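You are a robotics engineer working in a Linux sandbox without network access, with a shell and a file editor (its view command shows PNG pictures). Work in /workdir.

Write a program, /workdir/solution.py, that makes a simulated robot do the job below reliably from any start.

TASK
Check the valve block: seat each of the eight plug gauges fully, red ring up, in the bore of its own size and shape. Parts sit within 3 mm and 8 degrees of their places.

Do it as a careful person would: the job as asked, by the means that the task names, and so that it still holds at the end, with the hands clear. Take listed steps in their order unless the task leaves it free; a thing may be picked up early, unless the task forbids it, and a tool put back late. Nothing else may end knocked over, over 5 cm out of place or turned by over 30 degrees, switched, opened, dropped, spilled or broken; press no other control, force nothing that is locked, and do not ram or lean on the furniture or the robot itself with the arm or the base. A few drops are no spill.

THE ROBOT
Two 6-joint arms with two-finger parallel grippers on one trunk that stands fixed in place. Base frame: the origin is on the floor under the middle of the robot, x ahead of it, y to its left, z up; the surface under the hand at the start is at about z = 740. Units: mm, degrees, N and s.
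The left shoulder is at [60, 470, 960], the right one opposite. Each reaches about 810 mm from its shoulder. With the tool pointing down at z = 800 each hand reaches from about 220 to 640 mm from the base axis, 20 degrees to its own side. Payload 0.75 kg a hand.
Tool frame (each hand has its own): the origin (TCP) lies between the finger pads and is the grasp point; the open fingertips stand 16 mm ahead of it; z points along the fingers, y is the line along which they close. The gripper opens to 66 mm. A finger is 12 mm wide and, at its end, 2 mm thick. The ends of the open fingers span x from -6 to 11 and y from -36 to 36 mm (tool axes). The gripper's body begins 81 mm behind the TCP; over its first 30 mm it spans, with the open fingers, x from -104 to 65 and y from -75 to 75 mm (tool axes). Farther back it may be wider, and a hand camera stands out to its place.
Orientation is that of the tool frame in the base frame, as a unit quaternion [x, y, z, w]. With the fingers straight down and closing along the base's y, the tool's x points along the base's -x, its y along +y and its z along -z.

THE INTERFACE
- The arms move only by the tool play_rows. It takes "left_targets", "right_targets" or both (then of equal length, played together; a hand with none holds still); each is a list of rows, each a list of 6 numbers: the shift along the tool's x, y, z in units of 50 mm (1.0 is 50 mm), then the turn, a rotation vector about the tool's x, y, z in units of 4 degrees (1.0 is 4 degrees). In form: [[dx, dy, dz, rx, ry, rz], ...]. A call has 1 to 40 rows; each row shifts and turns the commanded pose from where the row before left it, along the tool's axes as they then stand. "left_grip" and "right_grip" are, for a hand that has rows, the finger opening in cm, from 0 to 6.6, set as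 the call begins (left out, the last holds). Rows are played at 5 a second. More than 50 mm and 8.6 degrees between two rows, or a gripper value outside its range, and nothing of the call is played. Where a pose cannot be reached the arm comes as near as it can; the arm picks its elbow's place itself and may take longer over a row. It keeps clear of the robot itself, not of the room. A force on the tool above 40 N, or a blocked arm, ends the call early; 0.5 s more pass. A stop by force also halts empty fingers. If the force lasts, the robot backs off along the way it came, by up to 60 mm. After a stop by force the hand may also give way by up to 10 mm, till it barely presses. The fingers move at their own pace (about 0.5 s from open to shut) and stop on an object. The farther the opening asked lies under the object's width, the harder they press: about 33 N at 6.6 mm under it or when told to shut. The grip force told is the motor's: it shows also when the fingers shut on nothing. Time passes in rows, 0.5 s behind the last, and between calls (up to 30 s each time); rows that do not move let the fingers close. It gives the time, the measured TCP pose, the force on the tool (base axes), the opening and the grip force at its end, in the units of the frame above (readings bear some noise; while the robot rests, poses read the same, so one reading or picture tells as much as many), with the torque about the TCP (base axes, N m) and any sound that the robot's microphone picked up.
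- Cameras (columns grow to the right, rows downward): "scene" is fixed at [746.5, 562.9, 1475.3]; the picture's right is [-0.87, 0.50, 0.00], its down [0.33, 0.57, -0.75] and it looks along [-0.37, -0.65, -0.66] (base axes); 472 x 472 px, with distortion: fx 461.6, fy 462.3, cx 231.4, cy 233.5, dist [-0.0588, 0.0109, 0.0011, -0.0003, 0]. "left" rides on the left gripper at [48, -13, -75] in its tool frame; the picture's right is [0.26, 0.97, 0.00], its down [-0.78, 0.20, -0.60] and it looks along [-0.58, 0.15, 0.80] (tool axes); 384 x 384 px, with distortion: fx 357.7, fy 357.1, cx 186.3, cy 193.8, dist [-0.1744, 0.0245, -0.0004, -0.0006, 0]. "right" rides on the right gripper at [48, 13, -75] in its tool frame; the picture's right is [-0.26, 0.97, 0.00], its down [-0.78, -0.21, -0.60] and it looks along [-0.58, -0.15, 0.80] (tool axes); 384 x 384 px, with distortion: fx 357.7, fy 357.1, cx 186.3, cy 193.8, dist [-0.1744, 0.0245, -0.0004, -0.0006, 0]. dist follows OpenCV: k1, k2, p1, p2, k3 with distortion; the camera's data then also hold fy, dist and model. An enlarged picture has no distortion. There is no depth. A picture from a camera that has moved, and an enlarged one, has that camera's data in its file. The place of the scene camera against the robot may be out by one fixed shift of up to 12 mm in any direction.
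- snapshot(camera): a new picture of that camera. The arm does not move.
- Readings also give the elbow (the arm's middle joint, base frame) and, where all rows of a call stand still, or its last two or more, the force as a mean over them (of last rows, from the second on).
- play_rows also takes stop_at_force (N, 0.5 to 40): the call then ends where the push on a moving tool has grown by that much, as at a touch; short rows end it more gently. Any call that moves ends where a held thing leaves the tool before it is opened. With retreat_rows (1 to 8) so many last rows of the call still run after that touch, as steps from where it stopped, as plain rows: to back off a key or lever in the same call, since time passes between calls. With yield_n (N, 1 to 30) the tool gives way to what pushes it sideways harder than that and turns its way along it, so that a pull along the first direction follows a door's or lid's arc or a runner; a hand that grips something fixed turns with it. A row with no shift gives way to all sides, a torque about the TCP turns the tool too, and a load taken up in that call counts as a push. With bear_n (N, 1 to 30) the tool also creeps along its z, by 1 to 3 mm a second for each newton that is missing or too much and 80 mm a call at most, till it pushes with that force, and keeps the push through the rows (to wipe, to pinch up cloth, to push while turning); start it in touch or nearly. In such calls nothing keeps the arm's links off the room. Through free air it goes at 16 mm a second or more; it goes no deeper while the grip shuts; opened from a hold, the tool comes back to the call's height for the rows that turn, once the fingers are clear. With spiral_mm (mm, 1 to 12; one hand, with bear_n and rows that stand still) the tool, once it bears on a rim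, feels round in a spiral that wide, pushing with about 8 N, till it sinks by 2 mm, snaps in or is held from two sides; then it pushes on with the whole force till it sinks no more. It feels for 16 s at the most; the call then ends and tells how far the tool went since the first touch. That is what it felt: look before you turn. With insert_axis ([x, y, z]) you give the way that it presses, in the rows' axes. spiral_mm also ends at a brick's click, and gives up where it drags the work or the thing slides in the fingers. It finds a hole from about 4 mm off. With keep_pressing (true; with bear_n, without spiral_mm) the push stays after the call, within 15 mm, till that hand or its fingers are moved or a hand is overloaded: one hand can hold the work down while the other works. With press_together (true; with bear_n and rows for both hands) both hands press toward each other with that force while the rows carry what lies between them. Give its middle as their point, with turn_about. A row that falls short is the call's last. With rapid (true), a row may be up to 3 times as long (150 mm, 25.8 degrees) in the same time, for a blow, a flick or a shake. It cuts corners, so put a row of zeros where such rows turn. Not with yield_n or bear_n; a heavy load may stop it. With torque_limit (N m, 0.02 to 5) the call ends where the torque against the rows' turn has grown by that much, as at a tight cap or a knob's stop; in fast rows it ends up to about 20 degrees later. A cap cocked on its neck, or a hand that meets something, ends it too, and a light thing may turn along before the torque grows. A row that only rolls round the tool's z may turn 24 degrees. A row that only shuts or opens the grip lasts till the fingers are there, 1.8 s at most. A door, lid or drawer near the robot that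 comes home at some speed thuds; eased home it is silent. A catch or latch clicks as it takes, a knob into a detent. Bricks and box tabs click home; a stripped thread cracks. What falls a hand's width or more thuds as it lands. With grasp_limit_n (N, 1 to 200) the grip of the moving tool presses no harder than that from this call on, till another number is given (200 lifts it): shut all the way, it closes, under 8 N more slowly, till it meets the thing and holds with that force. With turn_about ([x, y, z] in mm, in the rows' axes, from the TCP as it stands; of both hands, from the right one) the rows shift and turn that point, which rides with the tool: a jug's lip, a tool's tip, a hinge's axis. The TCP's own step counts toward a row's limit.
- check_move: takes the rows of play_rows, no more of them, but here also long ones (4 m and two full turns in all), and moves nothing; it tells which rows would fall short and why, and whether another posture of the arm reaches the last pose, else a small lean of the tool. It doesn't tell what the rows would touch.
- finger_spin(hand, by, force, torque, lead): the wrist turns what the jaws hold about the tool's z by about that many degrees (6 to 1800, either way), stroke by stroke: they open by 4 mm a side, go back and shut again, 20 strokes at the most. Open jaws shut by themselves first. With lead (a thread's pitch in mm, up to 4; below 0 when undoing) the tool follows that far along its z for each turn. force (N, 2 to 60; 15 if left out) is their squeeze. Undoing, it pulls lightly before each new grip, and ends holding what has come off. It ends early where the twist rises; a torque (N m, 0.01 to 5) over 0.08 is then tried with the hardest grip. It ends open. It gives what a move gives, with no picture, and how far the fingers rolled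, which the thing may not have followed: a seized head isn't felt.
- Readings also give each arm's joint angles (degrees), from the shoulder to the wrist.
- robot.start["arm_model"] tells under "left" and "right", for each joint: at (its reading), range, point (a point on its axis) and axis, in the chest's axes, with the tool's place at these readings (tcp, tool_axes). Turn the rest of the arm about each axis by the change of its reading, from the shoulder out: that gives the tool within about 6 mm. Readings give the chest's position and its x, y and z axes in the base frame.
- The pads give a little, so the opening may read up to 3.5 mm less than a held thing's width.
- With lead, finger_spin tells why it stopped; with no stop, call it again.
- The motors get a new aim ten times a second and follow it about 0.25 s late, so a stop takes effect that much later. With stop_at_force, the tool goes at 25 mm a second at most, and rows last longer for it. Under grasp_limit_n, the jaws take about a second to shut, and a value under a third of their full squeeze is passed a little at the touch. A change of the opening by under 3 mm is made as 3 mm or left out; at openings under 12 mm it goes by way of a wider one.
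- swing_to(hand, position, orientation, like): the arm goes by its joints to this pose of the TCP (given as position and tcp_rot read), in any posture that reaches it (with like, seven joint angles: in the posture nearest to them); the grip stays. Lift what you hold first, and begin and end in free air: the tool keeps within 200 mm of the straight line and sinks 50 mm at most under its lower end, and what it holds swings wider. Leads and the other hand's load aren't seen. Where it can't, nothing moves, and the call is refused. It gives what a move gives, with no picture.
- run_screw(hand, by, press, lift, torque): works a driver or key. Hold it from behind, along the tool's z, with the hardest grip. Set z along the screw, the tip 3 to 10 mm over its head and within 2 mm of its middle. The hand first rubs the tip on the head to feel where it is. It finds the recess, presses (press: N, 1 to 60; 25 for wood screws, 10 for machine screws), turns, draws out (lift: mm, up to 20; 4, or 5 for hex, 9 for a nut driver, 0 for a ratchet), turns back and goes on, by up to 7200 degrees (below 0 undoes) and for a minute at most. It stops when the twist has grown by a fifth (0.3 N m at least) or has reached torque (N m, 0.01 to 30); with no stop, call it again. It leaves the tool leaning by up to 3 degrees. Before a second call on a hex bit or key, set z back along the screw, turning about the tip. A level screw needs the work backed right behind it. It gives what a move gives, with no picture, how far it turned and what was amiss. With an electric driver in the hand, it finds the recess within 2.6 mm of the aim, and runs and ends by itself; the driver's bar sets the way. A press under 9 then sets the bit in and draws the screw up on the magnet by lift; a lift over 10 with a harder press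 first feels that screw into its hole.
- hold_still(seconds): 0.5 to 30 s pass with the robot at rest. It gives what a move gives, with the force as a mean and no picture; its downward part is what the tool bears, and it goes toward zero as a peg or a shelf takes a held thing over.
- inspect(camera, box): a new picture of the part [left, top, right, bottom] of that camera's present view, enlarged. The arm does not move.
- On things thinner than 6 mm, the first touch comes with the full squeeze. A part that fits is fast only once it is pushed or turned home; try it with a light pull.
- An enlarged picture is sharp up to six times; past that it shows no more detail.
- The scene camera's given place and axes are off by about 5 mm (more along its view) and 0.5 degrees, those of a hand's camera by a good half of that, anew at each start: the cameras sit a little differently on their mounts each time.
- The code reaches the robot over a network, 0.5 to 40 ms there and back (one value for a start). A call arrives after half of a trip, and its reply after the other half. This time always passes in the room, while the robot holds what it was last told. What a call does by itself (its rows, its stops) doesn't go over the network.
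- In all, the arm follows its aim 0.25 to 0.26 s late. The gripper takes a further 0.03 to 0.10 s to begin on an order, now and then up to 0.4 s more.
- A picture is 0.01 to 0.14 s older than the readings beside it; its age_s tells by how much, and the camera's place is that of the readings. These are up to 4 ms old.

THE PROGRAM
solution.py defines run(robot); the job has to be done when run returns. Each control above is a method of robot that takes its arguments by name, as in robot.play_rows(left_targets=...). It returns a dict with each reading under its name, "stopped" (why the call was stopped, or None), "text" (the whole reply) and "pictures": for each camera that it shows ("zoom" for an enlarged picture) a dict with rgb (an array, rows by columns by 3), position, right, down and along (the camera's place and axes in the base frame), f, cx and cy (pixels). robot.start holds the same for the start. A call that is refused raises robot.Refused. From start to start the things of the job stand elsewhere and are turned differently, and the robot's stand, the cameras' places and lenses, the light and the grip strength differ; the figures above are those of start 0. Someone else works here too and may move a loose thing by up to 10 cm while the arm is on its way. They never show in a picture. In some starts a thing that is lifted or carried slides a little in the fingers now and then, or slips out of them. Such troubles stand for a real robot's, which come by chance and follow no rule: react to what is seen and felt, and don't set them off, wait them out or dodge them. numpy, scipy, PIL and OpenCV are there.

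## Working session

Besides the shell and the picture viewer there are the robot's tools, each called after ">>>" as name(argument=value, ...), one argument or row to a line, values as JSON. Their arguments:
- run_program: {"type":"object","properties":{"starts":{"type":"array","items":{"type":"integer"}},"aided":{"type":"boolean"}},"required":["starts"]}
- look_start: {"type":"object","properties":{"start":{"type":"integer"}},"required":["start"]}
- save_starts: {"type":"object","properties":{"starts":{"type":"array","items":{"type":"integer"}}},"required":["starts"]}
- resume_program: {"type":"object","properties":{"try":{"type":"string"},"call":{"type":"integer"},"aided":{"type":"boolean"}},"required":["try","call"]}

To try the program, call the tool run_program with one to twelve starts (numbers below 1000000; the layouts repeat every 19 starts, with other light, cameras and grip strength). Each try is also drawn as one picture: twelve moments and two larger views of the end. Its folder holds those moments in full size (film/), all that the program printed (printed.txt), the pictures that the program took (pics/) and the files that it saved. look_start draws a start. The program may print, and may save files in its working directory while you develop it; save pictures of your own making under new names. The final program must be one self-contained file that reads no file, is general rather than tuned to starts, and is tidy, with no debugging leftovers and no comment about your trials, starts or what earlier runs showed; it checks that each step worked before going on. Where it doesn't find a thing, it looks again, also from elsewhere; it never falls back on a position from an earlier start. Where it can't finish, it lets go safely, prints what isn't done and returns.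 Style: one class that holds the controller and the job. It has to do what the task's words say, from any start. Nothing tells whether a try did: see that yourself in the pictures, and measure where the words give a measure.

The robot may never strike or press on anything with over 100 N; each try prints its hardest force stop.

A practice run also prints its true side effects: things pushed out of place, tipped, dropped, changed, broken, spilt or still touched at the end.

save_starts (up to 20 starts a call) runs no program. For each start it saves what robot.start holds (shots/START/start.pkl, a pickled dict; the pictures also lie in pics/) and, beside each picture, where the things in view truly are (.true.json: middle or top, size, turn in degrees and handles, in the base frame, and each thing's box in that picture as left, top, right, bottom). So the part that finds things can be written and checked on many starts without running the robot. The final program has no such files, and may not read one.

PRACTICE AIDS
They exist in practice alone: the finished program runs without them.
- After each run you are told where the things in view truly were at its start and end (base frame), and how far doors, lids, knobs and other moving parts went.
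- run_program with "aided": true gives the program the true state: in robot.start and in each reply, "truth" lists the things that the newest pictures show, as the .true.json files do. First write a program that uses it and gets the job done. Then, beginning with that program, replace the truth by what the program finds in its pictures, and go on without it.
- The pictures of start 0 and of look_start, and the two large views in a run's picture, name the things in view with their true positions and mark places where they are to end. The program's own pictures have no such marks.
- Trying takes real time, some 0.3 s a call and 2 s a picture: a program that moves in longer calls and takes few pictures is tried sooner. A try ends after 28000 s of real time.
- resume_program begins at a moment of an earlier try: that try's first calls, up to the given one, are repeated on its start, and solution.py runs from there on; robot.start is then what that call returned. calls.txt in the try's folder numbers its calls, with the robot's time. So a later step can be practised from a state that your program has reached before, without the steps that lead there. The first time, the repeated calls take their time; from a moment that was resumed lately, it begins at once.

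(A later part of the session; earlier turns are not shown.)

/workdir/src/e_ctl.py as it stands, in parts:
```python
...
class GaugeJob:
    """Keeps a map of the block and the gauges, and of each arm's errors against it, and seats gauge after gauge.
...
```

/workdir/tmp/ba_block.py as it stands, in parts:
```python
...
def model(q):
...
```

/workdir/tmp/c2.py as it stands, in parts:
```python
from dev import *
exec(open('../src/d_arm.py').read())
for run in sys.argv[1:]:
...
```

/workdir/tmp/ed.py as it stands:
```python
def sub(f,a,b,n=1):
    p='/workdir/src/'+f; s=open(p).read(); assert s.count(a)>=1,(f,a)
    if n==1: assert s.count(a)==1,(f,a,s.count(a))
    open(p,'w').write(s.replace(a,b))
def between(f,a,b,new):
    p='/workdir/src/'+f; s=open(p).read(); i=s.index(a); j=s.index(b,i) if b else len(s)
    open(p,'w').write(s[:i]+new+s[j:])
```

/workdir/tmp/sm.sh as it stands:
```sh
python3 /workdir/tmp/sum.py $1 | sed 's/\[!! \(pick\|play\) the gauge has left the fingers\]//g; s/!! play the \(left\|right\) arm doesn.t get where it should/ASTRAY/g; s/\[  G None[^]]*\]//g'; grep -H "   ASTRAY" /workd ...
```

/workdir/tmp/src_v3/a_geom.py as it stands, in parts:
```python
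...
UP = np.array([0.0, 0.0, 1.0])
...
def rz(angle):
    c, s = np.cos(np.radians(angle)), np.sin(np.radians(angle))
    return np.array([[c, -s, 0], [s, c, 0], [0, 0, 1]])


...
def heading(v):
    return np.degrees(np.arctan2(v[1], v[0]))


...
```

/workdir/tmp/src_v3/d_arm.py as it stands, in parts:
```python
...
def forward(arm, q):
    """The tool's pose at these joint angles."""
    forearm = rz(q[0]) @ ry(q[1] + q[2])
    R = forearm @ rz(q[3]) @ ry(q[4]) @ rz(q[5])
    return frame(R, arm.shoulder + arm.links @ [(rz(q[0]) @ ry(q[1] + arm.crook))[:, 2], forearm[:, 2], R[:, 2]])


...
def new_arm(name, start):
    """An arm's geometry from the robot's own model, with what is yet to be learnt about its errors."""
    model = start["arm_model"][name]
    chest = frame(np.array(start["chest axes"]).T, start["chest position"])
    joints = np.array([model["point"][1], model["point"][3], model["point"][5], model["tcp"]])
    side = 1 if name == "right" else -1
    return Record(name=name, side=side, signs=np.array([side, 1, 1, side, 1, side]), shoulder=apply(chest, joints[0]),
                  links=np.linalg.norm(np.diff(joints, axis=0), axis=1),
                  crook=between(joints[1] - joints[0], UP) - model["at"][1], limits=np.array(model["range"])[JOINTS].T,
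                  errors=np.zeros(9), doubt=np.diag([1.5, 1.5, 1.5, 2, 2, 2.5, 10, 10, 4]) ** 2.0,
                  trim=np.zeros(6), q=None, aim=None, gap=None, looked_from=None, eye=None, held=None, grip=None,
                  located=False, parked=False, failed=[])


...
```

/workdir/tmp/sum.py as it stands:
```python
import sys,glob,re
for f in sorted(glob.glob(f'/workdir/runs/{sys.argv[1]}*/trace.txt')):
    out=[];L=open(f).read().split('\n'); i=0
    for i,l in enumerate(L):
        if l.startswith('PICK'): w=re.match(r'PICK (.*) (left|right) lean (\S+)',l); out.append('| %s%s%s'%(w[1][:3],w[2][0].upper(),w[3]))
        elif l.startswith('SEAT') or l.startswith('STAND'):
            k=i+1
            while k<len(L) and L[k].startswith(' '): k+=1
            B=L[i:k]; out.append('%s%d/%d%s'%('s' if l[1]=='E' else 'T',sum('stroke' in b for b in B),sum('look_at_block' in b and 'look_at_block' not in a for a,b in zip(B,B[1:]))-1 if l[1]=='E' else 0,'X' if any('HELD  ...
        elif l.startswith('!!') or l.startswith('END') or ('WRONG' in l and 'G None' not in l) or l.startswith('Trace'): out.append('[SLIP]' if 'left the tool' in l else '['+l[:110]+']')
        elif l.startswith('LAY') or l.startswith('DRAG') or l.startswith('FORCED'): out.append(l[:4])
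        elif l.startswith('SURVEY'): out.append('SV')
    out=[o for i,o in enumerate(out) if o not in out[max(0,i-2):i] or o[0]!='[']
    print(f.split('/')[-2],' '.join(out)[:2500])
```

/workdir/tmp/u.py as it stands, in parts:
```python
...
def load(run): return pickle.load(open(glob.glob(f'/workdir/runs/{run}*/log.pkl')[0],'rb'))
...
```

>>> run_program(
  starts=[46,47,48,49,50,51],
  aided=true,
)

```text
start 46: the program ran to its end; ended at 850 s after 870 calls; force stops 0; side effects: plug gauge half round on the floor; picture: runs/038_start46/film.png
truly, at the start (base frame, mm): square plug gauge middle [253.0, 36.0, 781.0], turned 41.0 degrees; small round plug gauge middle [629.0, 159.0, 781.0], turned -69.0 degrees; triangle plug gauge middle [425.0, 291.0, 781.0], turned -68.0 degrees; large round plug gauge middle [317.0, 134.0, 781.0], turned -165.0 degrees; medium round plug gauge middle [303.0, -163.0, 781.0], turned 61.0 degrees; flat plug gauge middle [629.0, 22.0, 781.0], turned -94.0 degrees; hexagon plug gauge middle [306.0, -38.0, 781.0], turned 158.0 degrees; half round plug gauge middle [557.0, -149.0, 781.0], turned 40.0 degrees; gauge holder middle [408.0, 193.0, 748.0], turned -90.0 degrees; gauge holder middle [408.0, -117.0, 748.0], turned -90.0 degrees; valve block middle [398.0, 38.0, 753.0], turned -90.0 degrees; gauge block case middle [503.0, 378.0, 752.0], turned -4.0 degrees; brown mailer right inner wall middle [340.0, 420.0, 741.0], turned to 0.0 degrees (shut 90.0, open 0.0); brown mailer right wall top middle [340.0, 447.0, 741.0], turned to 0.0 degrees (shut 90.0, open 0.0); brown mailer right outer wall middle [340.0, 475.0, 741.0], turned to -0.0 degrees (shut 90.0, open 0.0); brown mailer right back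 ear middle [415.0, 481.0, 741.0], turned to 0.0 degrees (shut 90.0, open 0.0)
truly, at the end (base frame, mm): square plug gauge middle [421.0, -31.0, 789.0], turned 30.0 degrees; small round plug gauge middle [375.0, 15.0, 789.0], turned -98.0 degrees; triangle plug gauge middle [421.0, 107.0, 789.0], turned -50.0 degrees; large round plug gauge middle [375.0, 107.0, 789.0], turned 78.0 degrees; medium round plug gauge middle [421.0, 15.0, 789.0], turned 68.0 degrees; flat plug gauge middle [375.0, 61.0, 789.0], turned 145.0 degrees; hexagon plug gauge middle [375.0, -31.0, 789.0], turned 170.0 degrees; half round plug gauge middle [855.0, -1042.0, 12.0], turned -9.0 degrees; brown mailer front wall middle [263.0, 588.0, 741.0], turned to 0.0 degrees (shut 90.0, open 0.0); brown mailer middle [340.0, 588.0, 741.0], turned -90.0 degrees; brown mailer right front ear middle [264.0, 481.0, 741.0], turned to -0.0 degrees (shut 90.0, open 0.0); brown mailer right outer wall middle [340.0, 475.0, 741.0], turned to -0.0 degrees (shut 90.0, open 0.0); brown mailer right wall top middle [340.0, 447.0, 741.0], turned to 0.0 degrees (shut 90.0, open 0.0); brown mailer back wall middle [417.0, 588.0, 741.0], turned to -0.0 degrees (shut 90.0, open 0.0); brown mailer right back ear middle [415.0, 481.0, 741.0], turned to 0.0 degrees (shut 90.0, open 0.0); brown mailer right inner wall middle [340.0, 420.0, 741.0], turned to 0.0 degrees (shut 90.0, open 0.0)
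truly, parts that move: brown mailer right inner wall turns from 90 (shut) to 0 (open) degrees: 0 at the start, 0 to 0 on the way, 0 at the end; brown mailer right wall top turns from 90 (shut) to 0 (open) degrees: 0 at the start, 0 to 0 on the way, 0 at the end; brown mailer right outer wall turns from 90 (shut) to 0 (open) degrees: -0 at the start, -0 to -0 on the way, -0 at the end; brown mailer right back ear turns from 90 (shut) to 0 (open) degrees: 0 at the start, 0 to 0 on the way, 0 at the end; brown mailer front wall turns from 90 (shut) to 0 (open) degrees: 0 at the start, 0 to 0 on the way, 0 at the end; brown mailer right front ear turns from 90 (shut) to 0 (open) degrees: -0 at the start, -0 to -0 on the way, -0 at the end; brown mailer back wall turns from 90 (shut) to 0 (open) degrees: -0 at the start, -0 to -0 on the way, -0 at the end; brown mailer left outer wall turns from 90 (shut) to 0 (open) degrees: -0 at the start, -0 to -0 on the way, -0 at the end
Looking again: the gauge has left the fingers
Looking again: the gauge has left the fingers
Looking again: the gauge has left the fingers
Looking again: the hand doesn't get to the gauge
Looking again: the left arm was stopped: stopped in row 4 (left hand): the held thing left the tool; the commanded pose is now the measured one
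Not seated: half round
END t=850 c=870 pictures 371 cpu 75

start 47: the program ran to its end; ended at 803 s after 827 calls; force stops 0; side effects: plug gauge medium round on the floor; plug gauge flat on the floor; picture: runs/038_start47/film.png
truly, at the start (base frame, mm): square plug gauge middle [541.0, -179.0, 781.0], turned 133.0 degrees; small round plug gauge middle [332.0, -22.0, 781.0], turned -43.0 degrees; triangle plug gauge middle [523.0, 130.0, 781.0], turned 95.0 degrees; large round plug gauge middle [374.0, 125.0, 781.0], turned -53.0 degrees; medium round plug gauge middle [297.0, -199.0, 781.0], turned -117.0 degrees; flat plug gauge middle [318.0, -332.0, 781.0], turned 0.0 degrees; hexagon plug gauge middle [652.0, -128.0, 781.0], turned -112.0 degrees; half round plug gauge middle [325.0, -70.0, 781.0], turned 115.0 degrees; gauge holder middle [458.0, 43.0, 748.0], turned -90.0 degrees; gauge holder middle [458.0, -267.0, 748.0], turned -90.0 degrees; valve block middle [448.0, -112.0, 753.0], turned -90.0 degrees; brown mailer right inner wall middle [390.0, 270.0, 741.0], turned to 0.0 degrees (shut 90.0, open 0.0); brown mailer right wall top middle [390.0, 297.0, 741.0], turned to 0.0 degrees (shut 90.0, open 0.0); gauge block case middle [553.0, 228.0, 752.0], turned -4.0 degrees; brown mailer right outer wall middle [390.0, 325.0, 741.0], turned to -0.0 degrees (shut 90.0, open 0.0); brown mailer right front ear middle [314.0, 330.0, 741.0], turned to -0.0 degrees (shut 90.0, open 0.0)
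truly, at the end (base frame, mm): square plug gauge middle [471.0, -181.0, 789.0], turned 120.0 degrees; small round plug gauge middle [425.0, -135.0, 789.0], turned -52.0 degrees; triangle plug gauge middle [471.0, -43.0, 789.0], turned 70.0 degrees; large round plug gauge middle [425.0, -43.0, 789.0], turned -63.0 degrees; flat plug gauge middle [379.0, -534.0, 12.0], turned 45.0 degrees; hexagon plug gauge middle [425.0, -181.0, 789.0], turned 170.0 degrees; half round plug gauge middle [471.0, -89.0, 789.0], turned 55.0 degrees; brown mailer front wall middle [313.0, 438.0, 741.0], turned to 0.0 degrees (shut 90.0, open 0.0); brown mailer right front ear middle [314.0, 330.0, 741.0], turned to -0.0 degrees (shut 90.0, open 0.0); brown mailer right outer wall middle [390.0, 325.0, 741.0], turned to -0.0 degrees (shut 90.0, open 0.0); brown mailer right wall top middle [390.0, 297.0, 741.0], turned to 0.0 degrees (shut 90.0, open 0.0); brown mailer right back ear middle [466.0, 330.0, 741.0], turned to 0.0 degrees (shut 90.0, open 0.0); brown mailer right inner wall middle [390.0, 270.0, 741.0], turned to 0.0 degrees (shut 90.0, open 0.0); gauge holder middle [458.0, -267.0, 748.0], turned -90.0 degrees; brown mailer right lid wing middle [544.0, 343.0, 741.0], turned to 0.0 degrees (shut 90.0, open 0.0); brown mailer tuck flap middle [614.0, 438.0, 741.0], turned to -0.0 degrees (shut 90.0, open 0.0)
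truly, parts that move: brown mailer right inner wall turns from 90 (shut) to 0 (open) degrees: 0 at the start, 0 to 0 on the way, 0 at the end; brown mailer right wall top turns from 90 (shut) to 0 (open) degrees: 0 at the start, 0 to 0 on the way, 0 at the end; brown mailer right outer wall turns from 90 (shut) to 0 (open) degrees: -0 at the start, -0 to -0 on the way, -0 at the end; brown mailer right front ear turns from 90 (shut) to 0 (open) degrees: -0 at the start, -0 to -0 on the way, -0 at the end; brown mailer front wall turns from 90 (shut) to 0 (open) degrees: 0 at the start, 0 to 0 on the way, 0 at the end; brown mailer right back ear turns from 90 (shut) to 0 (open) degrees: 0 at the start, 0 to 0 on the way, 0 at the end; brown mailer right lid wing turns from 90 (shut) to 0 (open) degrees: 0 at the start, 0 to 0 on the way, 0 at the end; brown mailer back wall turns from 90 (shut) to 0 (open) degrees: -0 at the start, -0 to -0 on the way, -0 at the end
Looking again: the gauge has left the fingers
Looking again: the gauge has left the fingers
Looking again: the gauge has left the fingers
Looking again: the right arm was stopped: stopped in row 8 (right hand): the held thing left the tool; the commanded pose is now the measured one
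Looking again: the gauge has left the fingers
Looking again: the right arm was stopped: stopped in row 6 (right hand): the held thing left the tool; the commanded pose is now the measured one
Looking again: the gauge has left the fingers
Looking again: the right arm was stopped: stopped in row 5 (right hand): the held thing left the tool; the commanded pose is now the measured one
Looking again: the gauge has left the fingers
Not seated: medium round, flat
END t=802 c=827 pictures 377 cpu 80

start 48: the program ran to its end; ended at 680 s after 704 calls; force stops 0; side effects: none; picture: runs/038_start48/film.png
truly, at the start (base frame, mm): square plug gauge middle [464.0, 103.0, 781.0], turned 14.0 degrees; small round plug gauge middle [298.0, -111.0, 781.0], turned 150.0 degrees; triangle plug gauge middle [564.0, -160.0, 781.0], turned -151.0 degrees; large round plug gauge middle [308.0, -5.0, 781.0], turned -23.0 degrees; medium round plug gauge middle [395.0, -315.0, 781.0], turned 163.0 degrees; flat plug gauge middle [531.0, -75.0, 781.0], turned 76.0 degrees; hexagon plug gauge middle [346.0, -146.0, 781.0], turned 76.0 degrees; half round plug gauge middle [633.0, -289.0, 781.0], turned -164.0 degrees; gauge holder middle [458.0, 43.0, 748.0], turned -90.0 degrees; valve block middle [448.0, -112.0, 753.0], turned -90.0 degrees; brown mailer right inner wall middle [390.0, 270.0, 741.0], turned to 0.0 degrees (shut 90.0, open 0.0); gauge holder middle [458.0, -267.0, 748.0], turned -90.0 degrees; gauge block case middle [553.0, 228.0, 752.0], turned -4.0 degrees; brown mailer right wall top middle [390.0, 297.0, 741.0], turned to 0.0 degrees (shut 90.0, open 0.0); brown mailer right outer wall middle [390.0, 325.0, 741.0], turned to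 -0.0 degrees (shut 90.0, open 0.0); brown mailer right front ear middle [314.0, 330.0, 741.0], turned to -0.0 degrees (shut 90.0, open 0.0)
truly, at the end (base frame, mm): square plug gauge middle [471.0, -181.0, 789.0], turned -60.0 degrees; small round plug gauge middle [425.0, -135.0, 789.0], turned 130.0 degrees; triangle plug gauge middle [471.0, -43.0, 789.0], turned -170.0 degrees; large round plug gauge middle [425.0, -43.0, 789.0], turned -22.0 degrees; medium round plug gauge middle [471.0, -135.0, 789.0], turned -170.0 degrees; flat plug gauge middle [425.0, -89.0, 789.0], turned 145.0 degrees; hexagon plug gauge middle [425.0, -181.0, 789.0], turned -70.0 degrees; half round plug gauge middle [471.0, -89.0, 789.0], turned 55.0 degrees; brown mailer front wall middle [313.0, 438.0, 741.0], turned to 0.0 degrees (shut 90.0, open 0.0); brown mailer middle [390.0, 438.0, 741.0], turned -90.0 degrees; brown mailer back wall middle [467.0, 438.0, 741.0], turned to -0.0 degrees (shut 90.0, open 0.0); brown mailer right front ear middle [314.0, 330.0, 741.0], turned to -0.0 degrees (shut 90.0, open 0.0); brown mailer right outer wall middle [390.0, 325.0, 741.0], turned to -0.0 degrees (shut 90.0, open 0.0); brown mailer right wall top middle [390.0, 297.0, 741.0], turned to 0.0 degrees (shut 90.0, open 0.0); brown mailer right back ear middle [466.0, 330.0, 741.0], turned to 0.0 degrees (shut 90.0, open 0.0); brown mailer right inner wall middle [390.0, 270.0, 741.0], turned to 0.0 degrees (shut 90.0, open 0.0)
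truly, parts that move: brown mailer right inner wall turns from 90 (shut) to 0 (open) degrees: 0 at the start, 0 to 0 on the way, 0 at the end; brown mailer right wall top turns from 90 (shut) to 0 (open) degrees: 0 at the start, 0 to 0 on the way, 0 at the end; brown mailer right outer wall turns from 90 (shut) to 0 (open) degrees: -0 at the start, -0 to -0 on the way, -0 at the end; brown mailer right front ear turns from 90 (shut) to 0 (open) degrees: -0 at the start, -0 to -0 on the way, -0 at the end; brown mailer front wall turns from 90 (shut) to 0 (open) degrees: 0 at the start, 0 to 0 on the way, 0 at the end; brown mailer back wall turns from 90 (shut) to 0 (open) degrees: -0 at the start, -0 to -0 on the way, -0 at the end; brown mailer right back ear turns from 90 (shut) to 0 (open) degrees: 0 at the start, 0 to 0 on the way, 0 at the end; brown mailer left front ear turns from 90 (shut) to 0 (open) degrees: -0 at the start, -0 to -0 on the way, -0 at the end
Looking again: the gauge has left the fingers
Looking again: the gauge has left the fingers
Looking again: the gauge has left the fingers
Looking again: the right arm was stopped: stopped in row 6 (right hand): the held thing left the tool; the commanded pose is now the measured one
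Looking again: the gauge has left the fingers
All eight gauges are seated.
END t=680 c=704 pictures 314 cpu 86

start 49: the program ran to its end; ended at 49 s after 46 calls; force stops 0; side effects: none; picture: runs/038_start49/film.png
truly, at the start (base frame, mm): square plug gauge middle [353.0, -228.0, 781.0], turned -133.0 degrees; small round plug gauge middle [293.0, -108.0, 781.0], turned 131.0 degrees; triangle plug gauge middle [315.0, 62.0, 781.0], turned -66.0 degrees; large round plug gauge middle [433.0, 114.0, 781.0], turned 108.0 degrees; medium round plug gauge middle [295.0, -311.0, 781.0], turned 18.0 degrees; flat plug gauge middle [570.0, -189.0, 781.0], turned 34.0 degrees; hexagon plug gauge middle [678.0, -284.0, 781.0], turned 152.0 degrees; half round plug gauge middle [356.0, -173.0, 781.0], turned -177.0 degrees; gauge holder middle [458.0, -7.0, 748.0], turned -90.0 degrees; valve block middle [448.0, -162.0, 753.0], turned -90.0 degrees; gauge holder middle [458.0, -317.0, 748.0], turned -90.0 degrees; brown mailer right inner wall middle [390.0, 220.0, 741.0], turned to 0.0 degrees (shut 90.0, open 0.0); brown mailer right wall top middle [390.0, 247.0, 741.0], turned to 0.0 degrees (shut 90.0, open 0.0); brown mailer right front ear middle [314.0, 280.0, 741.0], turned to -0.0 degrees (shut 90.0, open 0.0); brown mailer right outer wall middle [390.0, 275.0, 741.0], turned to -0.0 degrees (shut 90.0, open 0.0); gauge block case middle [553.0, 178.0, 752.0], turned -4.0 degrees
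truly, at the end (base frame, mm): square plug gauge middle [353.0, -228.0, 781.0], turned -133.0 degrees; small round plug gauge middle [293.0, -108.0, 781.0], turned 131.0 degrees; triangle plug gauge middle [315.0, 62.0, 781.0], turned -66.0 degrees; large round plug gauge middle [433.0, 114.0, 781.0], turned 108.0 degrees; medium round plug gauge middle [295.0, -311.0, 781.0], turned 18.0 degrees; flat plug gauge middle [570.0, -189.0, 781.0], turned 34.0 degrees; hexagon plug gauge middle [678.0, -284.0, 781.0], turned 152.0 degrees; half round plug gauge middle [356.0, -173.0, 781.0], turned -177.0 degrees; brown mailer front wall middle [313.0, 388.0, 741.0], turned to 0.0 degrees (shut 90.0, open 0.0); brown mailer middle [390.0, 388.0, 741.0], turned -90.0 degrees; brown mailer back wall middle [467.0, 388.0, 741.0], turned to -0.0 degrees (shut 90.0, open 0.0); brown mailer right front ear middle [314.0, 280.0, 741.0], turned to -0.0 degrees (shut 90.0, open 0.0); gauge holder middle [458.0, -317.0, 748.0], turned -90.0 degrees; brown mailer lid middle [542.0, 388.0, 741.0], turned to -0.0 degrees (shut 90.0, open 0.0); brown mailer right outer wall middle [390.0, 275.0, 741.0], turned to -0.0 degrees (shut 90.0, open 0.0); brown mailer right back ear middle [466.0, 280.0, 741.0], turned to 0.0 degrees (shut 90.0, open 0.0)
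truly, parts that move: brown mailer right inner wall turns from 90 (shut) to 0 (open) degrees: 0 at the start, 0 to 0 on the way, 0 at the end; brown mailer right wall top turns from 90 (shut) to 0 (open) degrees: 0 at the start, 0 to 0 on the way, 0 at the end; brown mailer right front ear turns from 90 (shut) to 0 (open) degrees: -0 at the start, -0 to -0 on the way, -0 at the end; brown mailer right outer wall turns from 90 (shut) to 0 (open) degrees: -0 at the start, -0 to -0 on the way, -0 at the end; brown mailer front wall turns from 90 (shut) to 0 (open) degrees: 0 at the start, 0 to 0 on the way, 0 at the end; brown mailer back wall turns from 90 (shut) to 0 (open) degrees: -0 at the start, -0 to -0 on the way, -0 at the end; brown mailer lid turns from 90 (shut) to 0 (open) degrees: -0 at the start, -0 to -0 on the way, -0 at the end; brown mailer right back ear turns from 90 (shut) to 0 (open) degrees: 0 at the start, 0 to 0 on the way, 0 at the end
Looking again: the right arm doesn't get where it should
Looking again: the right arm doesn't get where it should
Looking again: the right arm doesn't get where it should
Looking again: the right arm doesn't get where it should
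Looking again: the right arm doesn't get where it should
Looking again: the right arm doesn't get where it should
Looking again: the right arm doesn't get where it should
Looking again: the right arm doesn't get where it should
Looking again: the right arm doesn't get where it should
Looking again: the right arm doesn't get where it should
Looking again: the right arm doesn't get where it should
Looking again: the right arm doesn't get where it should
Looking again: the right arm doesn't get where it should
Looking again: the right arm doesn't get where it should
Looking again: the right arm doesn't get where it should
Not seated: triangle, half round, medium round, square, large round, flat, small round, hexagon
END t=50 c=46 pictures 0 cpu 0

start 50: the program ran to its end; ended at 599 s after 653 calls; force stops 0; side effects: none; picture: runs/038_start50/film.png
truly, at the start (base frame, mm): square plug gauge middle [371.0, 258.0, 781.0], turned 59.0 degrees; small round plug gauge middle [550.0, -14.0, 781.0], turned 92.0 degrees; triangle plug gauge middle [340.0, 6.0, 781.0], turned 82.0 degrees; large round plug gauge middle [591.0, 297.0, 781.0], turned 173.0 degrees; medium round plug gauge middle [616.0, 94.0, 781.0], turned -29.0 degrees; flat plug gauge middle [610.0, 38.0, 781.0], turned -81.0 degrees; hexagon plug gauge middle [325.0, -47.0, 781.0], turned 47.0 degrees; half round plug gauge middle [303.0, 147.0, 781.0], turned -123.0 degrees; gauge holder middle [458.0, 193.0, 748.0], turned -90.0 degrees; brown mailer right inner wall middle [390.0, 420.0, 741.0], turned to 0.0 degrees (shut 90.0, open 0.0); brown mailer right wall top middle [390.0, 447.0, 741.0], turned to 0.0 degrees (shut 90.0, open 0.0); gauge block case middle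 [553.0, 378.0, 752.0], turned -4.0 degrees; brown mailer right outer wall middle [390.0, 475.0, 741.0], turned to -0.0 degrees (shut 90.0, open 0.0); brown mailer right back ear middle [466.0, 480.0, 741.0], turned to 0.0 degrees (shut 90.0, open 0.0); brown mailer right front ear middle [314.0, 480.0, 741.0], turned to -0.0 degrees (shut 90.0, open 0.0); valve block middle [448.0, 38.0, 753.0], turned -90.0 degrees
truly, at the end (base frame, mm): square plug gauge middle [471.0, -31.0, 789.0], turned -60.0 degrees; small round plug gauge middle [425.0, 15.0, 789.0], turned 113.0 degrees; triangle plug gauge middle [471.0, 107.0, 789.0], turned 70.0 degrees; large round plug gauge middle [425.0, 107.0, 789.0], turned 145.0 degrees; medium round plug gauge middle [471.0, 15.0, 789.0], turned -41.0 degrees; flat plug gauge middle [425.0, 61.0, 789.0], turned 145.0 degrees; hexagon plug gauge middle [425.0, -31.0, 789.0], turned 50.0 degrees; half round plug gauge middle [471.0, 61.0, 789.0], turned 55.0 degrees; brown mailer front wall middle [313.0, 588.0, 741.0], turned to 0.0 degrees (shut 90.0, open 0.0); brown mailer middle [390.0, 588.0, 741.0], turned -90.0 degrees; brown mailer right front ear middle [314.0, 480.0, 741.0], turned to -0.0 degrees (shut 90.0, open 0.0); brown mailer left front ear middle [314.0, 696.0, 741.0], turned to -0.0 degrees (shut 90.0, open 0.0); brown mailer right outer wall middle [390.0, 475.0, 741.0], turned to -0.0 degrees (shut 90.0, open 0.0); brown mailer right wall top middle [390.0, 447.0, 741.0], turned to 0.0 degrees (shut 90.0, open 0.0); brown mailer left outer wall middle [390.0, 701.0, 741.0], turned to -0.0 degrees (shut 90.0, open 0.0); brown mailer back wall middle [467.0, 588.0, 741.0], turned to -0.0 degrees (shut 90.0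, open 0.0)
truly, parts that move: brown mailer right inner wall turns from 90 (shut) to 0 (open) degrees: 0 at the start, 0 to 0 on the way, 0 at the end; brown mailer right wall top turns from 90 (shut) to 0 (open) degrees: 0 at the start, 0 to 0 on the way, 0 at the end; brown mailer right outer wall turns from 90 (shut) to 0 (open) degrees: -0 at the start, -0 to -0 on the way, -0 at the end; brown mailer right back ear turns from 90 (shut) to 0 (open) degrees: 0 at the start, 0 to 0 on the way, 0 at the end; brown mailer right front ear turns from 90 (shut) to 0 (open) degrees: -0 at the start, -0 to -0 on the way, -0 at the end; brown mailer front wall turns from 90 (shut) to 0 (open) degrees: 0 at the start, 0 to 0 on the way, 0 at the end; brown mailer left front ear turns from 90 (shut) to 0 (open) degrees: -0 at the start, -0 to -0 on the way, -0 at the end; brown mailer left outer wall turns from 90 (shut) to 0 (open) degrees: -0 at the start, -0 to -0 on the way, -0 at the end
Looking again: the gauge has left the fingers
Looking again: the gauge has left the fingers
All eight gauges are seated.
END t=599 c=653 pictures 278 cpu 51

start 51: the program ran to its end; ended at 726 s after 680 calls; force stops 0; side effects: plug gauge half round on the floor; picture: runs/038_start51/film.png
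truly, at the start (base frame, mm): square plug gauge middle [559.0, 232.0, 781.0], turned 133.0 degrees; small round plug gauge middle [359.0, -81.0, 781.0], turned 8.0 degrees; triangle plug gauge middle [341.0, -24.0, 781.0], turned 95.0 degrees; large round plug gauge middle [621.0, -152.0, 781.0], turned -97.0 degrees; medium round plug gauge middle [614.0, -214.0, 781.0], turned -46.0 degrees; flat plug gauge middle [614.0, -103.0, 781.0], turned 136.0 degrees; hexagon plug gauge middle [398.0, -236.0, 781.0], turned -103.0 degrees; half round plug gauge middle [298.0, -210.0, 781.0], turned -100.0 degrees; gauge holder middle [458.0, 143.0, 748.0], turned -90.0 degrees; valve block middle [448.0, -12.0, 753.0], turned -90.0 degrees; gauge holder middle [458.0, -167.0, 748.0], turned -90.0 degrees; brown mailer right inner wall middle [390.0, 370.0, 741.0], turned to 0.0 degrees (shut 90.0, open 0.0); gauge block case middle [553.0, 328.0, 752.0], turned -4.0 degrees; brown mailer right wall top middle [390.0, 397.0, 741.0], turned to 0.0 degrees (shut 90.0, open 0.0); brown mailer right outer wall middle [390.0, 425.0, 741.0], turned to -0.0 degrees (shut 90.0, open 0.0); brown mailer right back ear middle [466.0, 430.0, 741.0], turned to 0.0 degrees (shut 90.0, open 0.0)
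truly, at the end (base frame, mm): square plug gauge middle [471.0, -81.0, 789.0], turned 30.0 degrees; small round plug gauge middle [425.0, -35.0, 789.0], turned 4.0 degrees; triangle plug gauge middle [471.0, 57.0, 789.0], turned 70.0 degrees; large round plug gauge middle [425.0, 57.0, 789.0], turned 44.0 degrees; medium round plug gauge middle [471.0, -35.0, 789.0], turned -32.0 degrees; flat plug gauge middle [425.0, 11.0, 789.0], turned 145.0 degrees; hexagon plug gauge middle [425.0, -81.0, 789.0], turned -70.0 degrees; brown mailer front wall middle [313.0, 538.0, 741.0], turned to 0.0 degrees (shut 90.0, open 0.0); brown mailer middle [390.0, 538.0, 741.0], turned -90.0 degrees; brown mailer left outer wall middle [390.0, 651.0, 741.0], turned to -0.0 degrees (shut 90.0, open 0.0); brown mailer right front ear middle [314.0, 430.0, 741.0], turned to -0.0 degrees (shut 90.0, open 0.0); brown mailer left wall top middle [390.0, 679.0, 741.0], turned to 0.0 degrees (shut 90.0, open 0.0); brown mailer right outer wall middle [390.0, 425.0, 741.0], turned to -0.0 degrees (shut 90.0, open 0.0); brown mailer back wall middle [467.0, 538.0, 741.0], turned to -0.0 degrees (shut 90.0, open 0.0); brown mailer left inner wall middle [390.0, 706.0, 741.0], turned to 0.0 degrees (shut 90.0, open 0.0); brown mailer left back ear middle [466.0, 646.0, 741.0], turned to 0.0 degrees (shut 90.0, open 0.0)
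truly, parts that move: brown mailer right inner wall turns from 90 (shut) to 0 (open) degrees: 0 at the start, 0 to 0 on the way, 0 at the end; brown mailer right wall top turns from 90 (shut) to 0 (open) degrees: 0 at the start, 0 to 0 on the way, 0 at the end; brown mailer right outer wall turns from 90 (shut) to 0 (open) degrees: -0 at the start, -0 to -0 on the way, -0 at the end; brown mailer right back ear turns from 90 (shut) to 0 (open) degrees: 0 at the start, 0 to 0 on the way, 0 at the end; brown mailer front wall turns from 90 (shut) to 0 (open) degrees: 0 at the start, 0 to 0 on the way, 0 at the end; brown mailer left outer wall turns from 90 (shut) to 0 (open) degrees: -0 at the start, -0 to -0 on the way, -0 at the end; brown mailer right front ear turns from 90 (shut) to 0 (open) degrees: -0 at the start, -0 to -0 on the way, -0 at the end; brown mailer left wall top turns from 90 (shut) to 0 (open) degrees: 0 at the start, 0 to 0 on the way, 0 at the end
Looking again: the gauge has left the fingers
Looking again: the gauge has left the fingers
Looking again: the right arm was stopped: stopped in row 6 (right hand): the held thing left the tool; the commanded pose is now the measured one
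Looking again: the gauge has left the fingers
Not seated: half round
END t=726 c=680 pictures 311 cpu 80
```

```bash
cd /workdir/tmp; ./sm.sh 038
```

```text
038_start46 SV | halR25 FORC SV | medR20 FORC SV | medR20 s5/2 | squR15 s3/1 | smaL25 s4/1 | triL0 s3/1 | larL5 FORC SV | hexR10 s11/5 | NonL72 [!! pick the hand doesn't get to the gauge] SV | flaL52 T2/0 | flaL0 s2/1 DRAG [SLIP] SV | NonL72 T2/0 SV | larR30 s7/5 SV [END t=850 c=870 pictures 371 cpu 75]
038_start47 SV [  G square [ 318.5 -344.1  781. ] tilt 0 margin 0.40 truth WRONG flat [-0.8 -3.9  0. ] yaw 87 tilt 0] | triL30 FORC SV | triL30 s3/1 | halR15 FORC SV | medR10 FORC SV | flaR5 [SLIP]  SV | smaR5 s3/1 | NonR65 T2/0 SV | halR15 s2/1 | squR15 s2/1 | larL25 s10/6X s3/2 | hexR45 T2/0 | hexR15 [SLIP]  SV | hexR10 [SLIP]  SV | hexR10 s2/1 SV [END t=802 c=827 pictures 377 cpu 80]
038_start48 SV | triR20 FORC SV | triR20 s4/1 | flaR20 s4/1 | halR20 T2/0 | halR10 s2/1 | smaR5 FORC SV | smaR5 s2/1 | hexR5 FORC SV | hexR5 s2/1 | larR20 s3/1 | medR5 [SLIP]  SV | squL10 T2/0 | squR5 s2/1 | NonR90 LAY  SV | NonR58 T2/0 SV | medR5 s4/1 SV [END t=680 c=704 pictures 314 cpu 86]
038_start49 SV [ASTRAY] SV SV SV SV SV SV SV SV SV SV SV SV SV [END t=50 c=46 pictures 0 cpu 0]
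038_start50 SV | squL25 s11/6 | medL30 s6/5 | halL20 s2/1 | triL10 FORC SV | triL10 s2/1 | smaR30 s3/1 | larL15 s2/1 | hexR20 s3/1 | flaL45 FORC SV | flaL45 T2/0 | flaL10 s6/3 SV [END t=599 c=653 pictures 278 cpu 51]
038_start51 SV | halR25 FORC SV | medR25 s5/2 | larR30 FORC SV | flaR30 s2/1 | triL20 s2/1 | smaR15 s2/1 | hexR10 s2/1 | NonR-105 LAY  SV | NonR65 T2/0 SV | larL15 s2/1 | squL10 T2/0 | squR20 [SLIP]  SV | squR20 s3/1 SV [END t=726 c=680 pictures 311 cpu 80]
038_start49/trace.txt:   ASTRAY from [ 21.8 -24.5 124.6  -0.   90.8  21.5] aim [-0.1 -0.   0.   0.  -0.   0. ] goal [-22.  -31.5 131.9   0.   79.6   0. ] rows [array([-5.3,  2.7,  0.4,  7.2, -0. , -7.4])] end [-0.6  6.4 -5.3  0.3  8.8 -0.9] trim [0. 0. 0. 0. 0. 0.] roll 0.0 [-6.1, 0.5, -4.0]
038_start49/trace.txt:   ASTRAY from [-22.6 -25.  126.5   0.3  88.4  -0.9] aim [ 0.3 -6.9  5.8 -0.2 -8.9  0.6] goal [-22.  -31.5 131.9   0.   79.6   0. ] rows [array([-0. ,  7.1, -6.2, -0.1,  9.2, -0.2])] end [-0.   7.1 -6.2 -0.1  9.1 -0.2] trim [0. 0. 0. 0. 0. 0.] roll 0.0 [3.5, -2.9, 1.5]
038_start49/trace.txt:   ASTRAY from [-22.  -24.4 125.7  -0.1  88.7  -0.2] aim [ 0.2 -7.5  6.6 -0.  -9.3  0.5] goal [-22.  -31.5 131.9   0.   79.6   0. ] rows [array([ 0.1,  7. , -6.1,  0.1,  9.1,  0.1])] end [ 0.1  7.  -6.1  0.1  9.   0.1] trim [0. 0. 0. 0. 0. 0.] roll 0.0 [4.0, -1.2, 1.0]
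038_start49/trace.txt:   ASTRAY from [-21.9 -24.5 125.8   0.1  88.6   0.1] aim [ 0.1 -7.4  6.5  0.  -9.2  0.2] goal [-22.  -31.5 131.9   0.   79.6   0. ] rows [array([ 0.1,  7.3, -6.2, -0.2,  9. ,  0.1])] end [ 0.1  7.2 -6.2 -0.2  9.   0.1] trim [0. 0. 0. 0. 0. 0.] roll 0.0 [5.5, -2.0, 1.3]
038_start49/trace.txt:   ASTRAY from [-21.9 -24.2 125.7  -0.2  88.6   0.1] aim [-0.3 -7.7  6.6  0.1 -9.2 -0.4] goal [-22.  -31.5 131.9   0.   79.6   0. ] rows [array([ 0.1,  7.1, -6.2, -0. ,  9. ,  0.1])] end [ 0.   7.1 -6.2  0.   9.   0.1] trim [0. 0. 0. 0. 0. 0.] roll 0.0 [6.5, -1.3, 1.6]
038_start49/trace.txt:   ASTRAY from [-22.  -24.4 125.7   0.   88.6   0.1] aim [-0.2 -7.5  6.6  0.1 -9.1 -0.4] goal [-22.  -31.5 131.9   0.   79.6   0. ] rows [array([-0. ,  7.1, -6.2,  0.1,  9.1, -0. ])] end [-0.   7.  -6.1  0.1  9.1 -0. ] trim [0. 0. 0. 0. 0. 0.] roll 0.0 [6.9, -1.1, 1.7]
```

```bash
cd /workdir/tmp; cat > e5.py <<'EOF'
from ed import *
sub('d_arm.py','''    return Record(name=name''','''    upper = (joints[1] - joints[0]) @ rz(side * model["at"][0])
    return Record(name=name''')
sub('d_arm.py','crook=between(joints[1] - joints[0], UP) - model["at"][1]','crook=heading(upper[::-2]) - model["at"][1]')
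EOF
python3 e5.py; grep -n "between(" ../src/*.py | cut -c1-100; cat > q5.py <<'EOF'
from p2 import *
import glob
np.set_printoptions(precision=1,suppress=True,linewidth=200)
for f in sorted(glob.glob('../shots/*/start.pkl'),key=lambda f:int(f.split('/')[2])):
    st=pickle.load(open(f,'rb')); j=GaugeJob(Record(start=st))
    print(f.split('/')[2],*['%.2f %s %.2f %s'%(a.crook,a.q,np.linalg.norm(forward(a,a.q)[:3,3]-st[a.name+'_position']),forward(a,a.q)[:3,3]) for a in j.arms])
EOF
python3 q5.py | head -8; awk '/^PICK/{n++} n<2' ../runs/036_start40/trace.txt | grep -v rate_kinds | cut -c1-130 | head -34
```

```text
../src/a_geom.py:60:def between(a, b):
0 11.22 [-53.3  24.   64.   -0.   93.3 -53. ] 0.01 [ 341.6   91.7 1020.3] 11.22 [51.5 14.4 76.9  0.  89.9 51.2] 0.01 [ 326.3 -134.8 1028.9]
1 11.23 [-52.   18.   69.1  -0.   94.3 -51.9] 0.01 [ 333.1  120.1 1042.5] 11.23 [42.4 15.3 84.9 -0.  81.  42.1] 0.01 [ 375.6 -181.7  980.4]
2 11.23 [-51.2  13.6  80.4  -0.1  87.3 -51. ] 0.01 [ 325.1  140.2 1016.9] 11.23 [41.6 11.8 86.3  0.2 83.1 41.3] 0.01 [ 367.9 -195.7  999.4]
3 11.23 [-58.3  48.4  34.6  -0.1  98.5 -58. ] 0.00 [352.1  -3.5 951.8] 11.22 [17.7  1.7 91.2 -0.1 88.3 17.7] 0.01 [ 406.9 -359.4 1043.3]
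4 11.23 [-41.1  10.5  89.7   0.   81.  -41. ] 0.01 [364.6 204.6 991.2] 11.24 [53.4 23.  63.5 -0.  94.8 52.9] 0.01 [ 338.7  -95.1 1031.2]
5 11.23 [-61.3  23.4  55.3  -0.1 102.6 -61. ] 0.01 [ 282.7   63.4 1070.8] 11.23 [19.6 -0.9 98.   0.2 83.8 19.4] 0.00 [ 389.  -352.1 1024. ]
6 11.23 [-60.3  15.3  66.6   0.   99.4 -60. ] 0.00 [ 272.8   97.4 1076.2] 11.23 [42.2 14.6 86.   0.  80.6 41.9] 0.01 [ 373.8 -185.3  980. ]
7 11.23 [-56.3  37.5  54.4  -0.   89.6 -55.9] 0.01 [350.8  33.5 952.5] 11.23 [38.9  0.4 96.3 -0.  84.4 38.6] 0.01 [ 337.2 -246.6 1024.5]
SURVEY t=0 c=0
    #0 find_block block n831 s0.46 c0.00 [-3.1  1.8 -7.   0.4 -0.1 -0.4]
    #1 add_gauge None n110 s0.78 c0.78 [ 1.2 -2.5  6.   0.4  0.1  0. ]
    #5 add_gauge None n112 s0.73 c0.73 [ 1.5 -0.8  4.   0.2  0.1  0. ]
    #9 add_gauge None n112 s0.68 c0.68 [2.5 0.1 5.1 0.3 0.1 0. ]
    #13 add_gauge None n112 s0.72 c0.72 [ 17.9  -0.   15.   -0.3 -25.2  -0. ]
    #17 add_gauge None n110 s0.64 c0.64 [ 20.6   1.5  12.   -0.1 -24.2  -0. ]
    #21 add_gauge None n112 s0.80 c0.80 [-31.5  33.7  25.6  -1.5  -2.3  -0. ]
    #25 add_gauge None n112 s0.81 c0.81 [-19.1  14.7  16.3  -0.4  -1.3   0. ]
    #29 add_gauge None n112 s0.80 c0.80 [-13.8   8.3  16.2  -1.   -2.1  -0. ]
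  block [445.4   3.3 766. ] -0.4 spots 14 clutter []
  G small round [431.5 238.2 781. ] tilt 0 margin 0.84 truth ok [1.  0.9 0. ] yaw -0 tilt 0
  G triangle [312.  120.2 781. ] tilt 0 margin 0.55 truth ok [0.6 0.9 0. ] yaw -0 tilt 0
  G flat [289.6  26.9 781. ] tilt 0 margin 0.32 truth ok [0.1 0.6 0. ] yaw -1 tilt 0
  G square [356.9  34.  781. ] tilt 0 margin 0.61 truth ok [0.5 0.6 0. ] yaw -0 tilt 0
  G large round [344.6 -62.1 781. ] tilt 0 margin 0.75 truth ok [0.1 0.6 0. ] yaw -0 tilt 0
  G medium round [ 636.  -262.7  781. ] tilt 0 margin 0.51 truth ok [ 39.6 -61.    0. ] yaw -0 tilt 0
  G hexagon [631.2 -86.6 781. ] tilt 0 margin 0.24 truth ok [ 35.8 -44.9   0. ] yaw -0 tilt 0
  G half round [584.9 -10.3 781. ] tilt 0 margin 0.69 truth WRONG hexagon [-10.6  31.4   0. ] yaw -5 tilt 0
    #32 find_fingers fingers n87 s0.94 c0.00 [-0.5  1.   1.4  0.1  0.  -0.1]
    #33 look_at_block block n721 s0.05 c0.00 [ 0.7 -1.2 -2.2  0.4  0.5 -0.5]
    #34 <genexpr> block n686 s0.76 c0.00 [ 0.2  0.   0.1  0.1 -0.1  0.1]
    #35 <genexpr> block n749 s0.17 c0.00 [-2.9  5.7  4.3  0.7 -3.4  0.4]
    #36 <genexpr> block n732 s0.13 c0.00 [ 1.3 -1.2 -2.1  0.5 -1.4 -0.1]
    #37 <genexpr> block n730 s0.10 c0.00 [ 1.7 -1.  -2.1  0.4  0.2 -0.3]
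    #38 <genexpr> block n720 s0.08 c0.00 [ 0.2 -0.5 -1.6  0.1 -0.5 -1.1]
    #39 <genexpr> block n716 s0.08 c0.00 [ 1.5 -1.3 -2.4  0.4 -0.3 -0.1]
    #40 <genexpr> block n715 s0.06 c0.00 [ 0.   0.2 -1.8  0.2  0.4  0.1]
    #41 <genexpr> block n728 s0.09 c0.00 [ 2.9 -0.1 -1.4 -0.9 -0.8 -0.8]
    play 30 19 free  OFF [ 3.6  5.2  1.5 -0.   0.2 -0.4] q [58.8 26.1 82.5 -0.7 66.7  7.8] 
    #41 find_fingers fingers n87 s0.92 c0.00 [ 0.9  0.6 -1.7 -0.1  0.   0.1]
    #42 look_at_block block n657 s0.07 c0.00 [ 0.1 -0.5 -1.3 -0.   0.  -0.4]
    #43 <genexpr> block n687 s0.67 c0.00 [-0.4 -0.3  0.8  0.  -0.   0. ]
    #44 <genexpr> block n672 s0.09 c0.00 [-3.2 -1.4  2.5 -0.  -0.8 -1.2]
```

```bash
cd /workdir; ls; wc -l src/*; cat tmp/mk.sh; cat tmp/sm.sh
```

```text
pics
runs
shots
solution.py
src
start0
tmp
   68 src/a_geom.py
  154 src/b_model.py
  270 src/c_vision.py
   81 src/d_arm.py
  111 src/d_plan.py
  218 src/e_ctl.py
  267 src/f_survey.py
  123 src/g_plan.py
  248 src/h_job.py
 1540 total
#!/bin/bash
cd /workdir/src; cat a_geom.py b_model.py c_vision.py d_arm.py d_plan.py e_ctl.py f_survey.py g_plan.py h_job.py > ../solution.py
if [ "$1" != final ]; then cat ../tmp/tail.py >> ../solution.py; fi
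if [ -n "$2" ]; then cat ../tmp/$2 >> ../solution.py; fi
cd ..; python3 -c "import ast;ast.parse(open('solution.py').read())"; wc -l solution.py
python3 /workdir/tmp/sum.py $1 | sed 's/\[!! \(pick\|play\) the gauge has left the fingers\]//g; s/!! play the \(left\|right\) arm doesn.t get where it should/ASTRAY/g; s/\[  G None[^]]*\]//g'; grep -H "   ASTRAY" /workdir/runs/$1*/trace.txt | cut -c15-330 | head -${2:-6}
```

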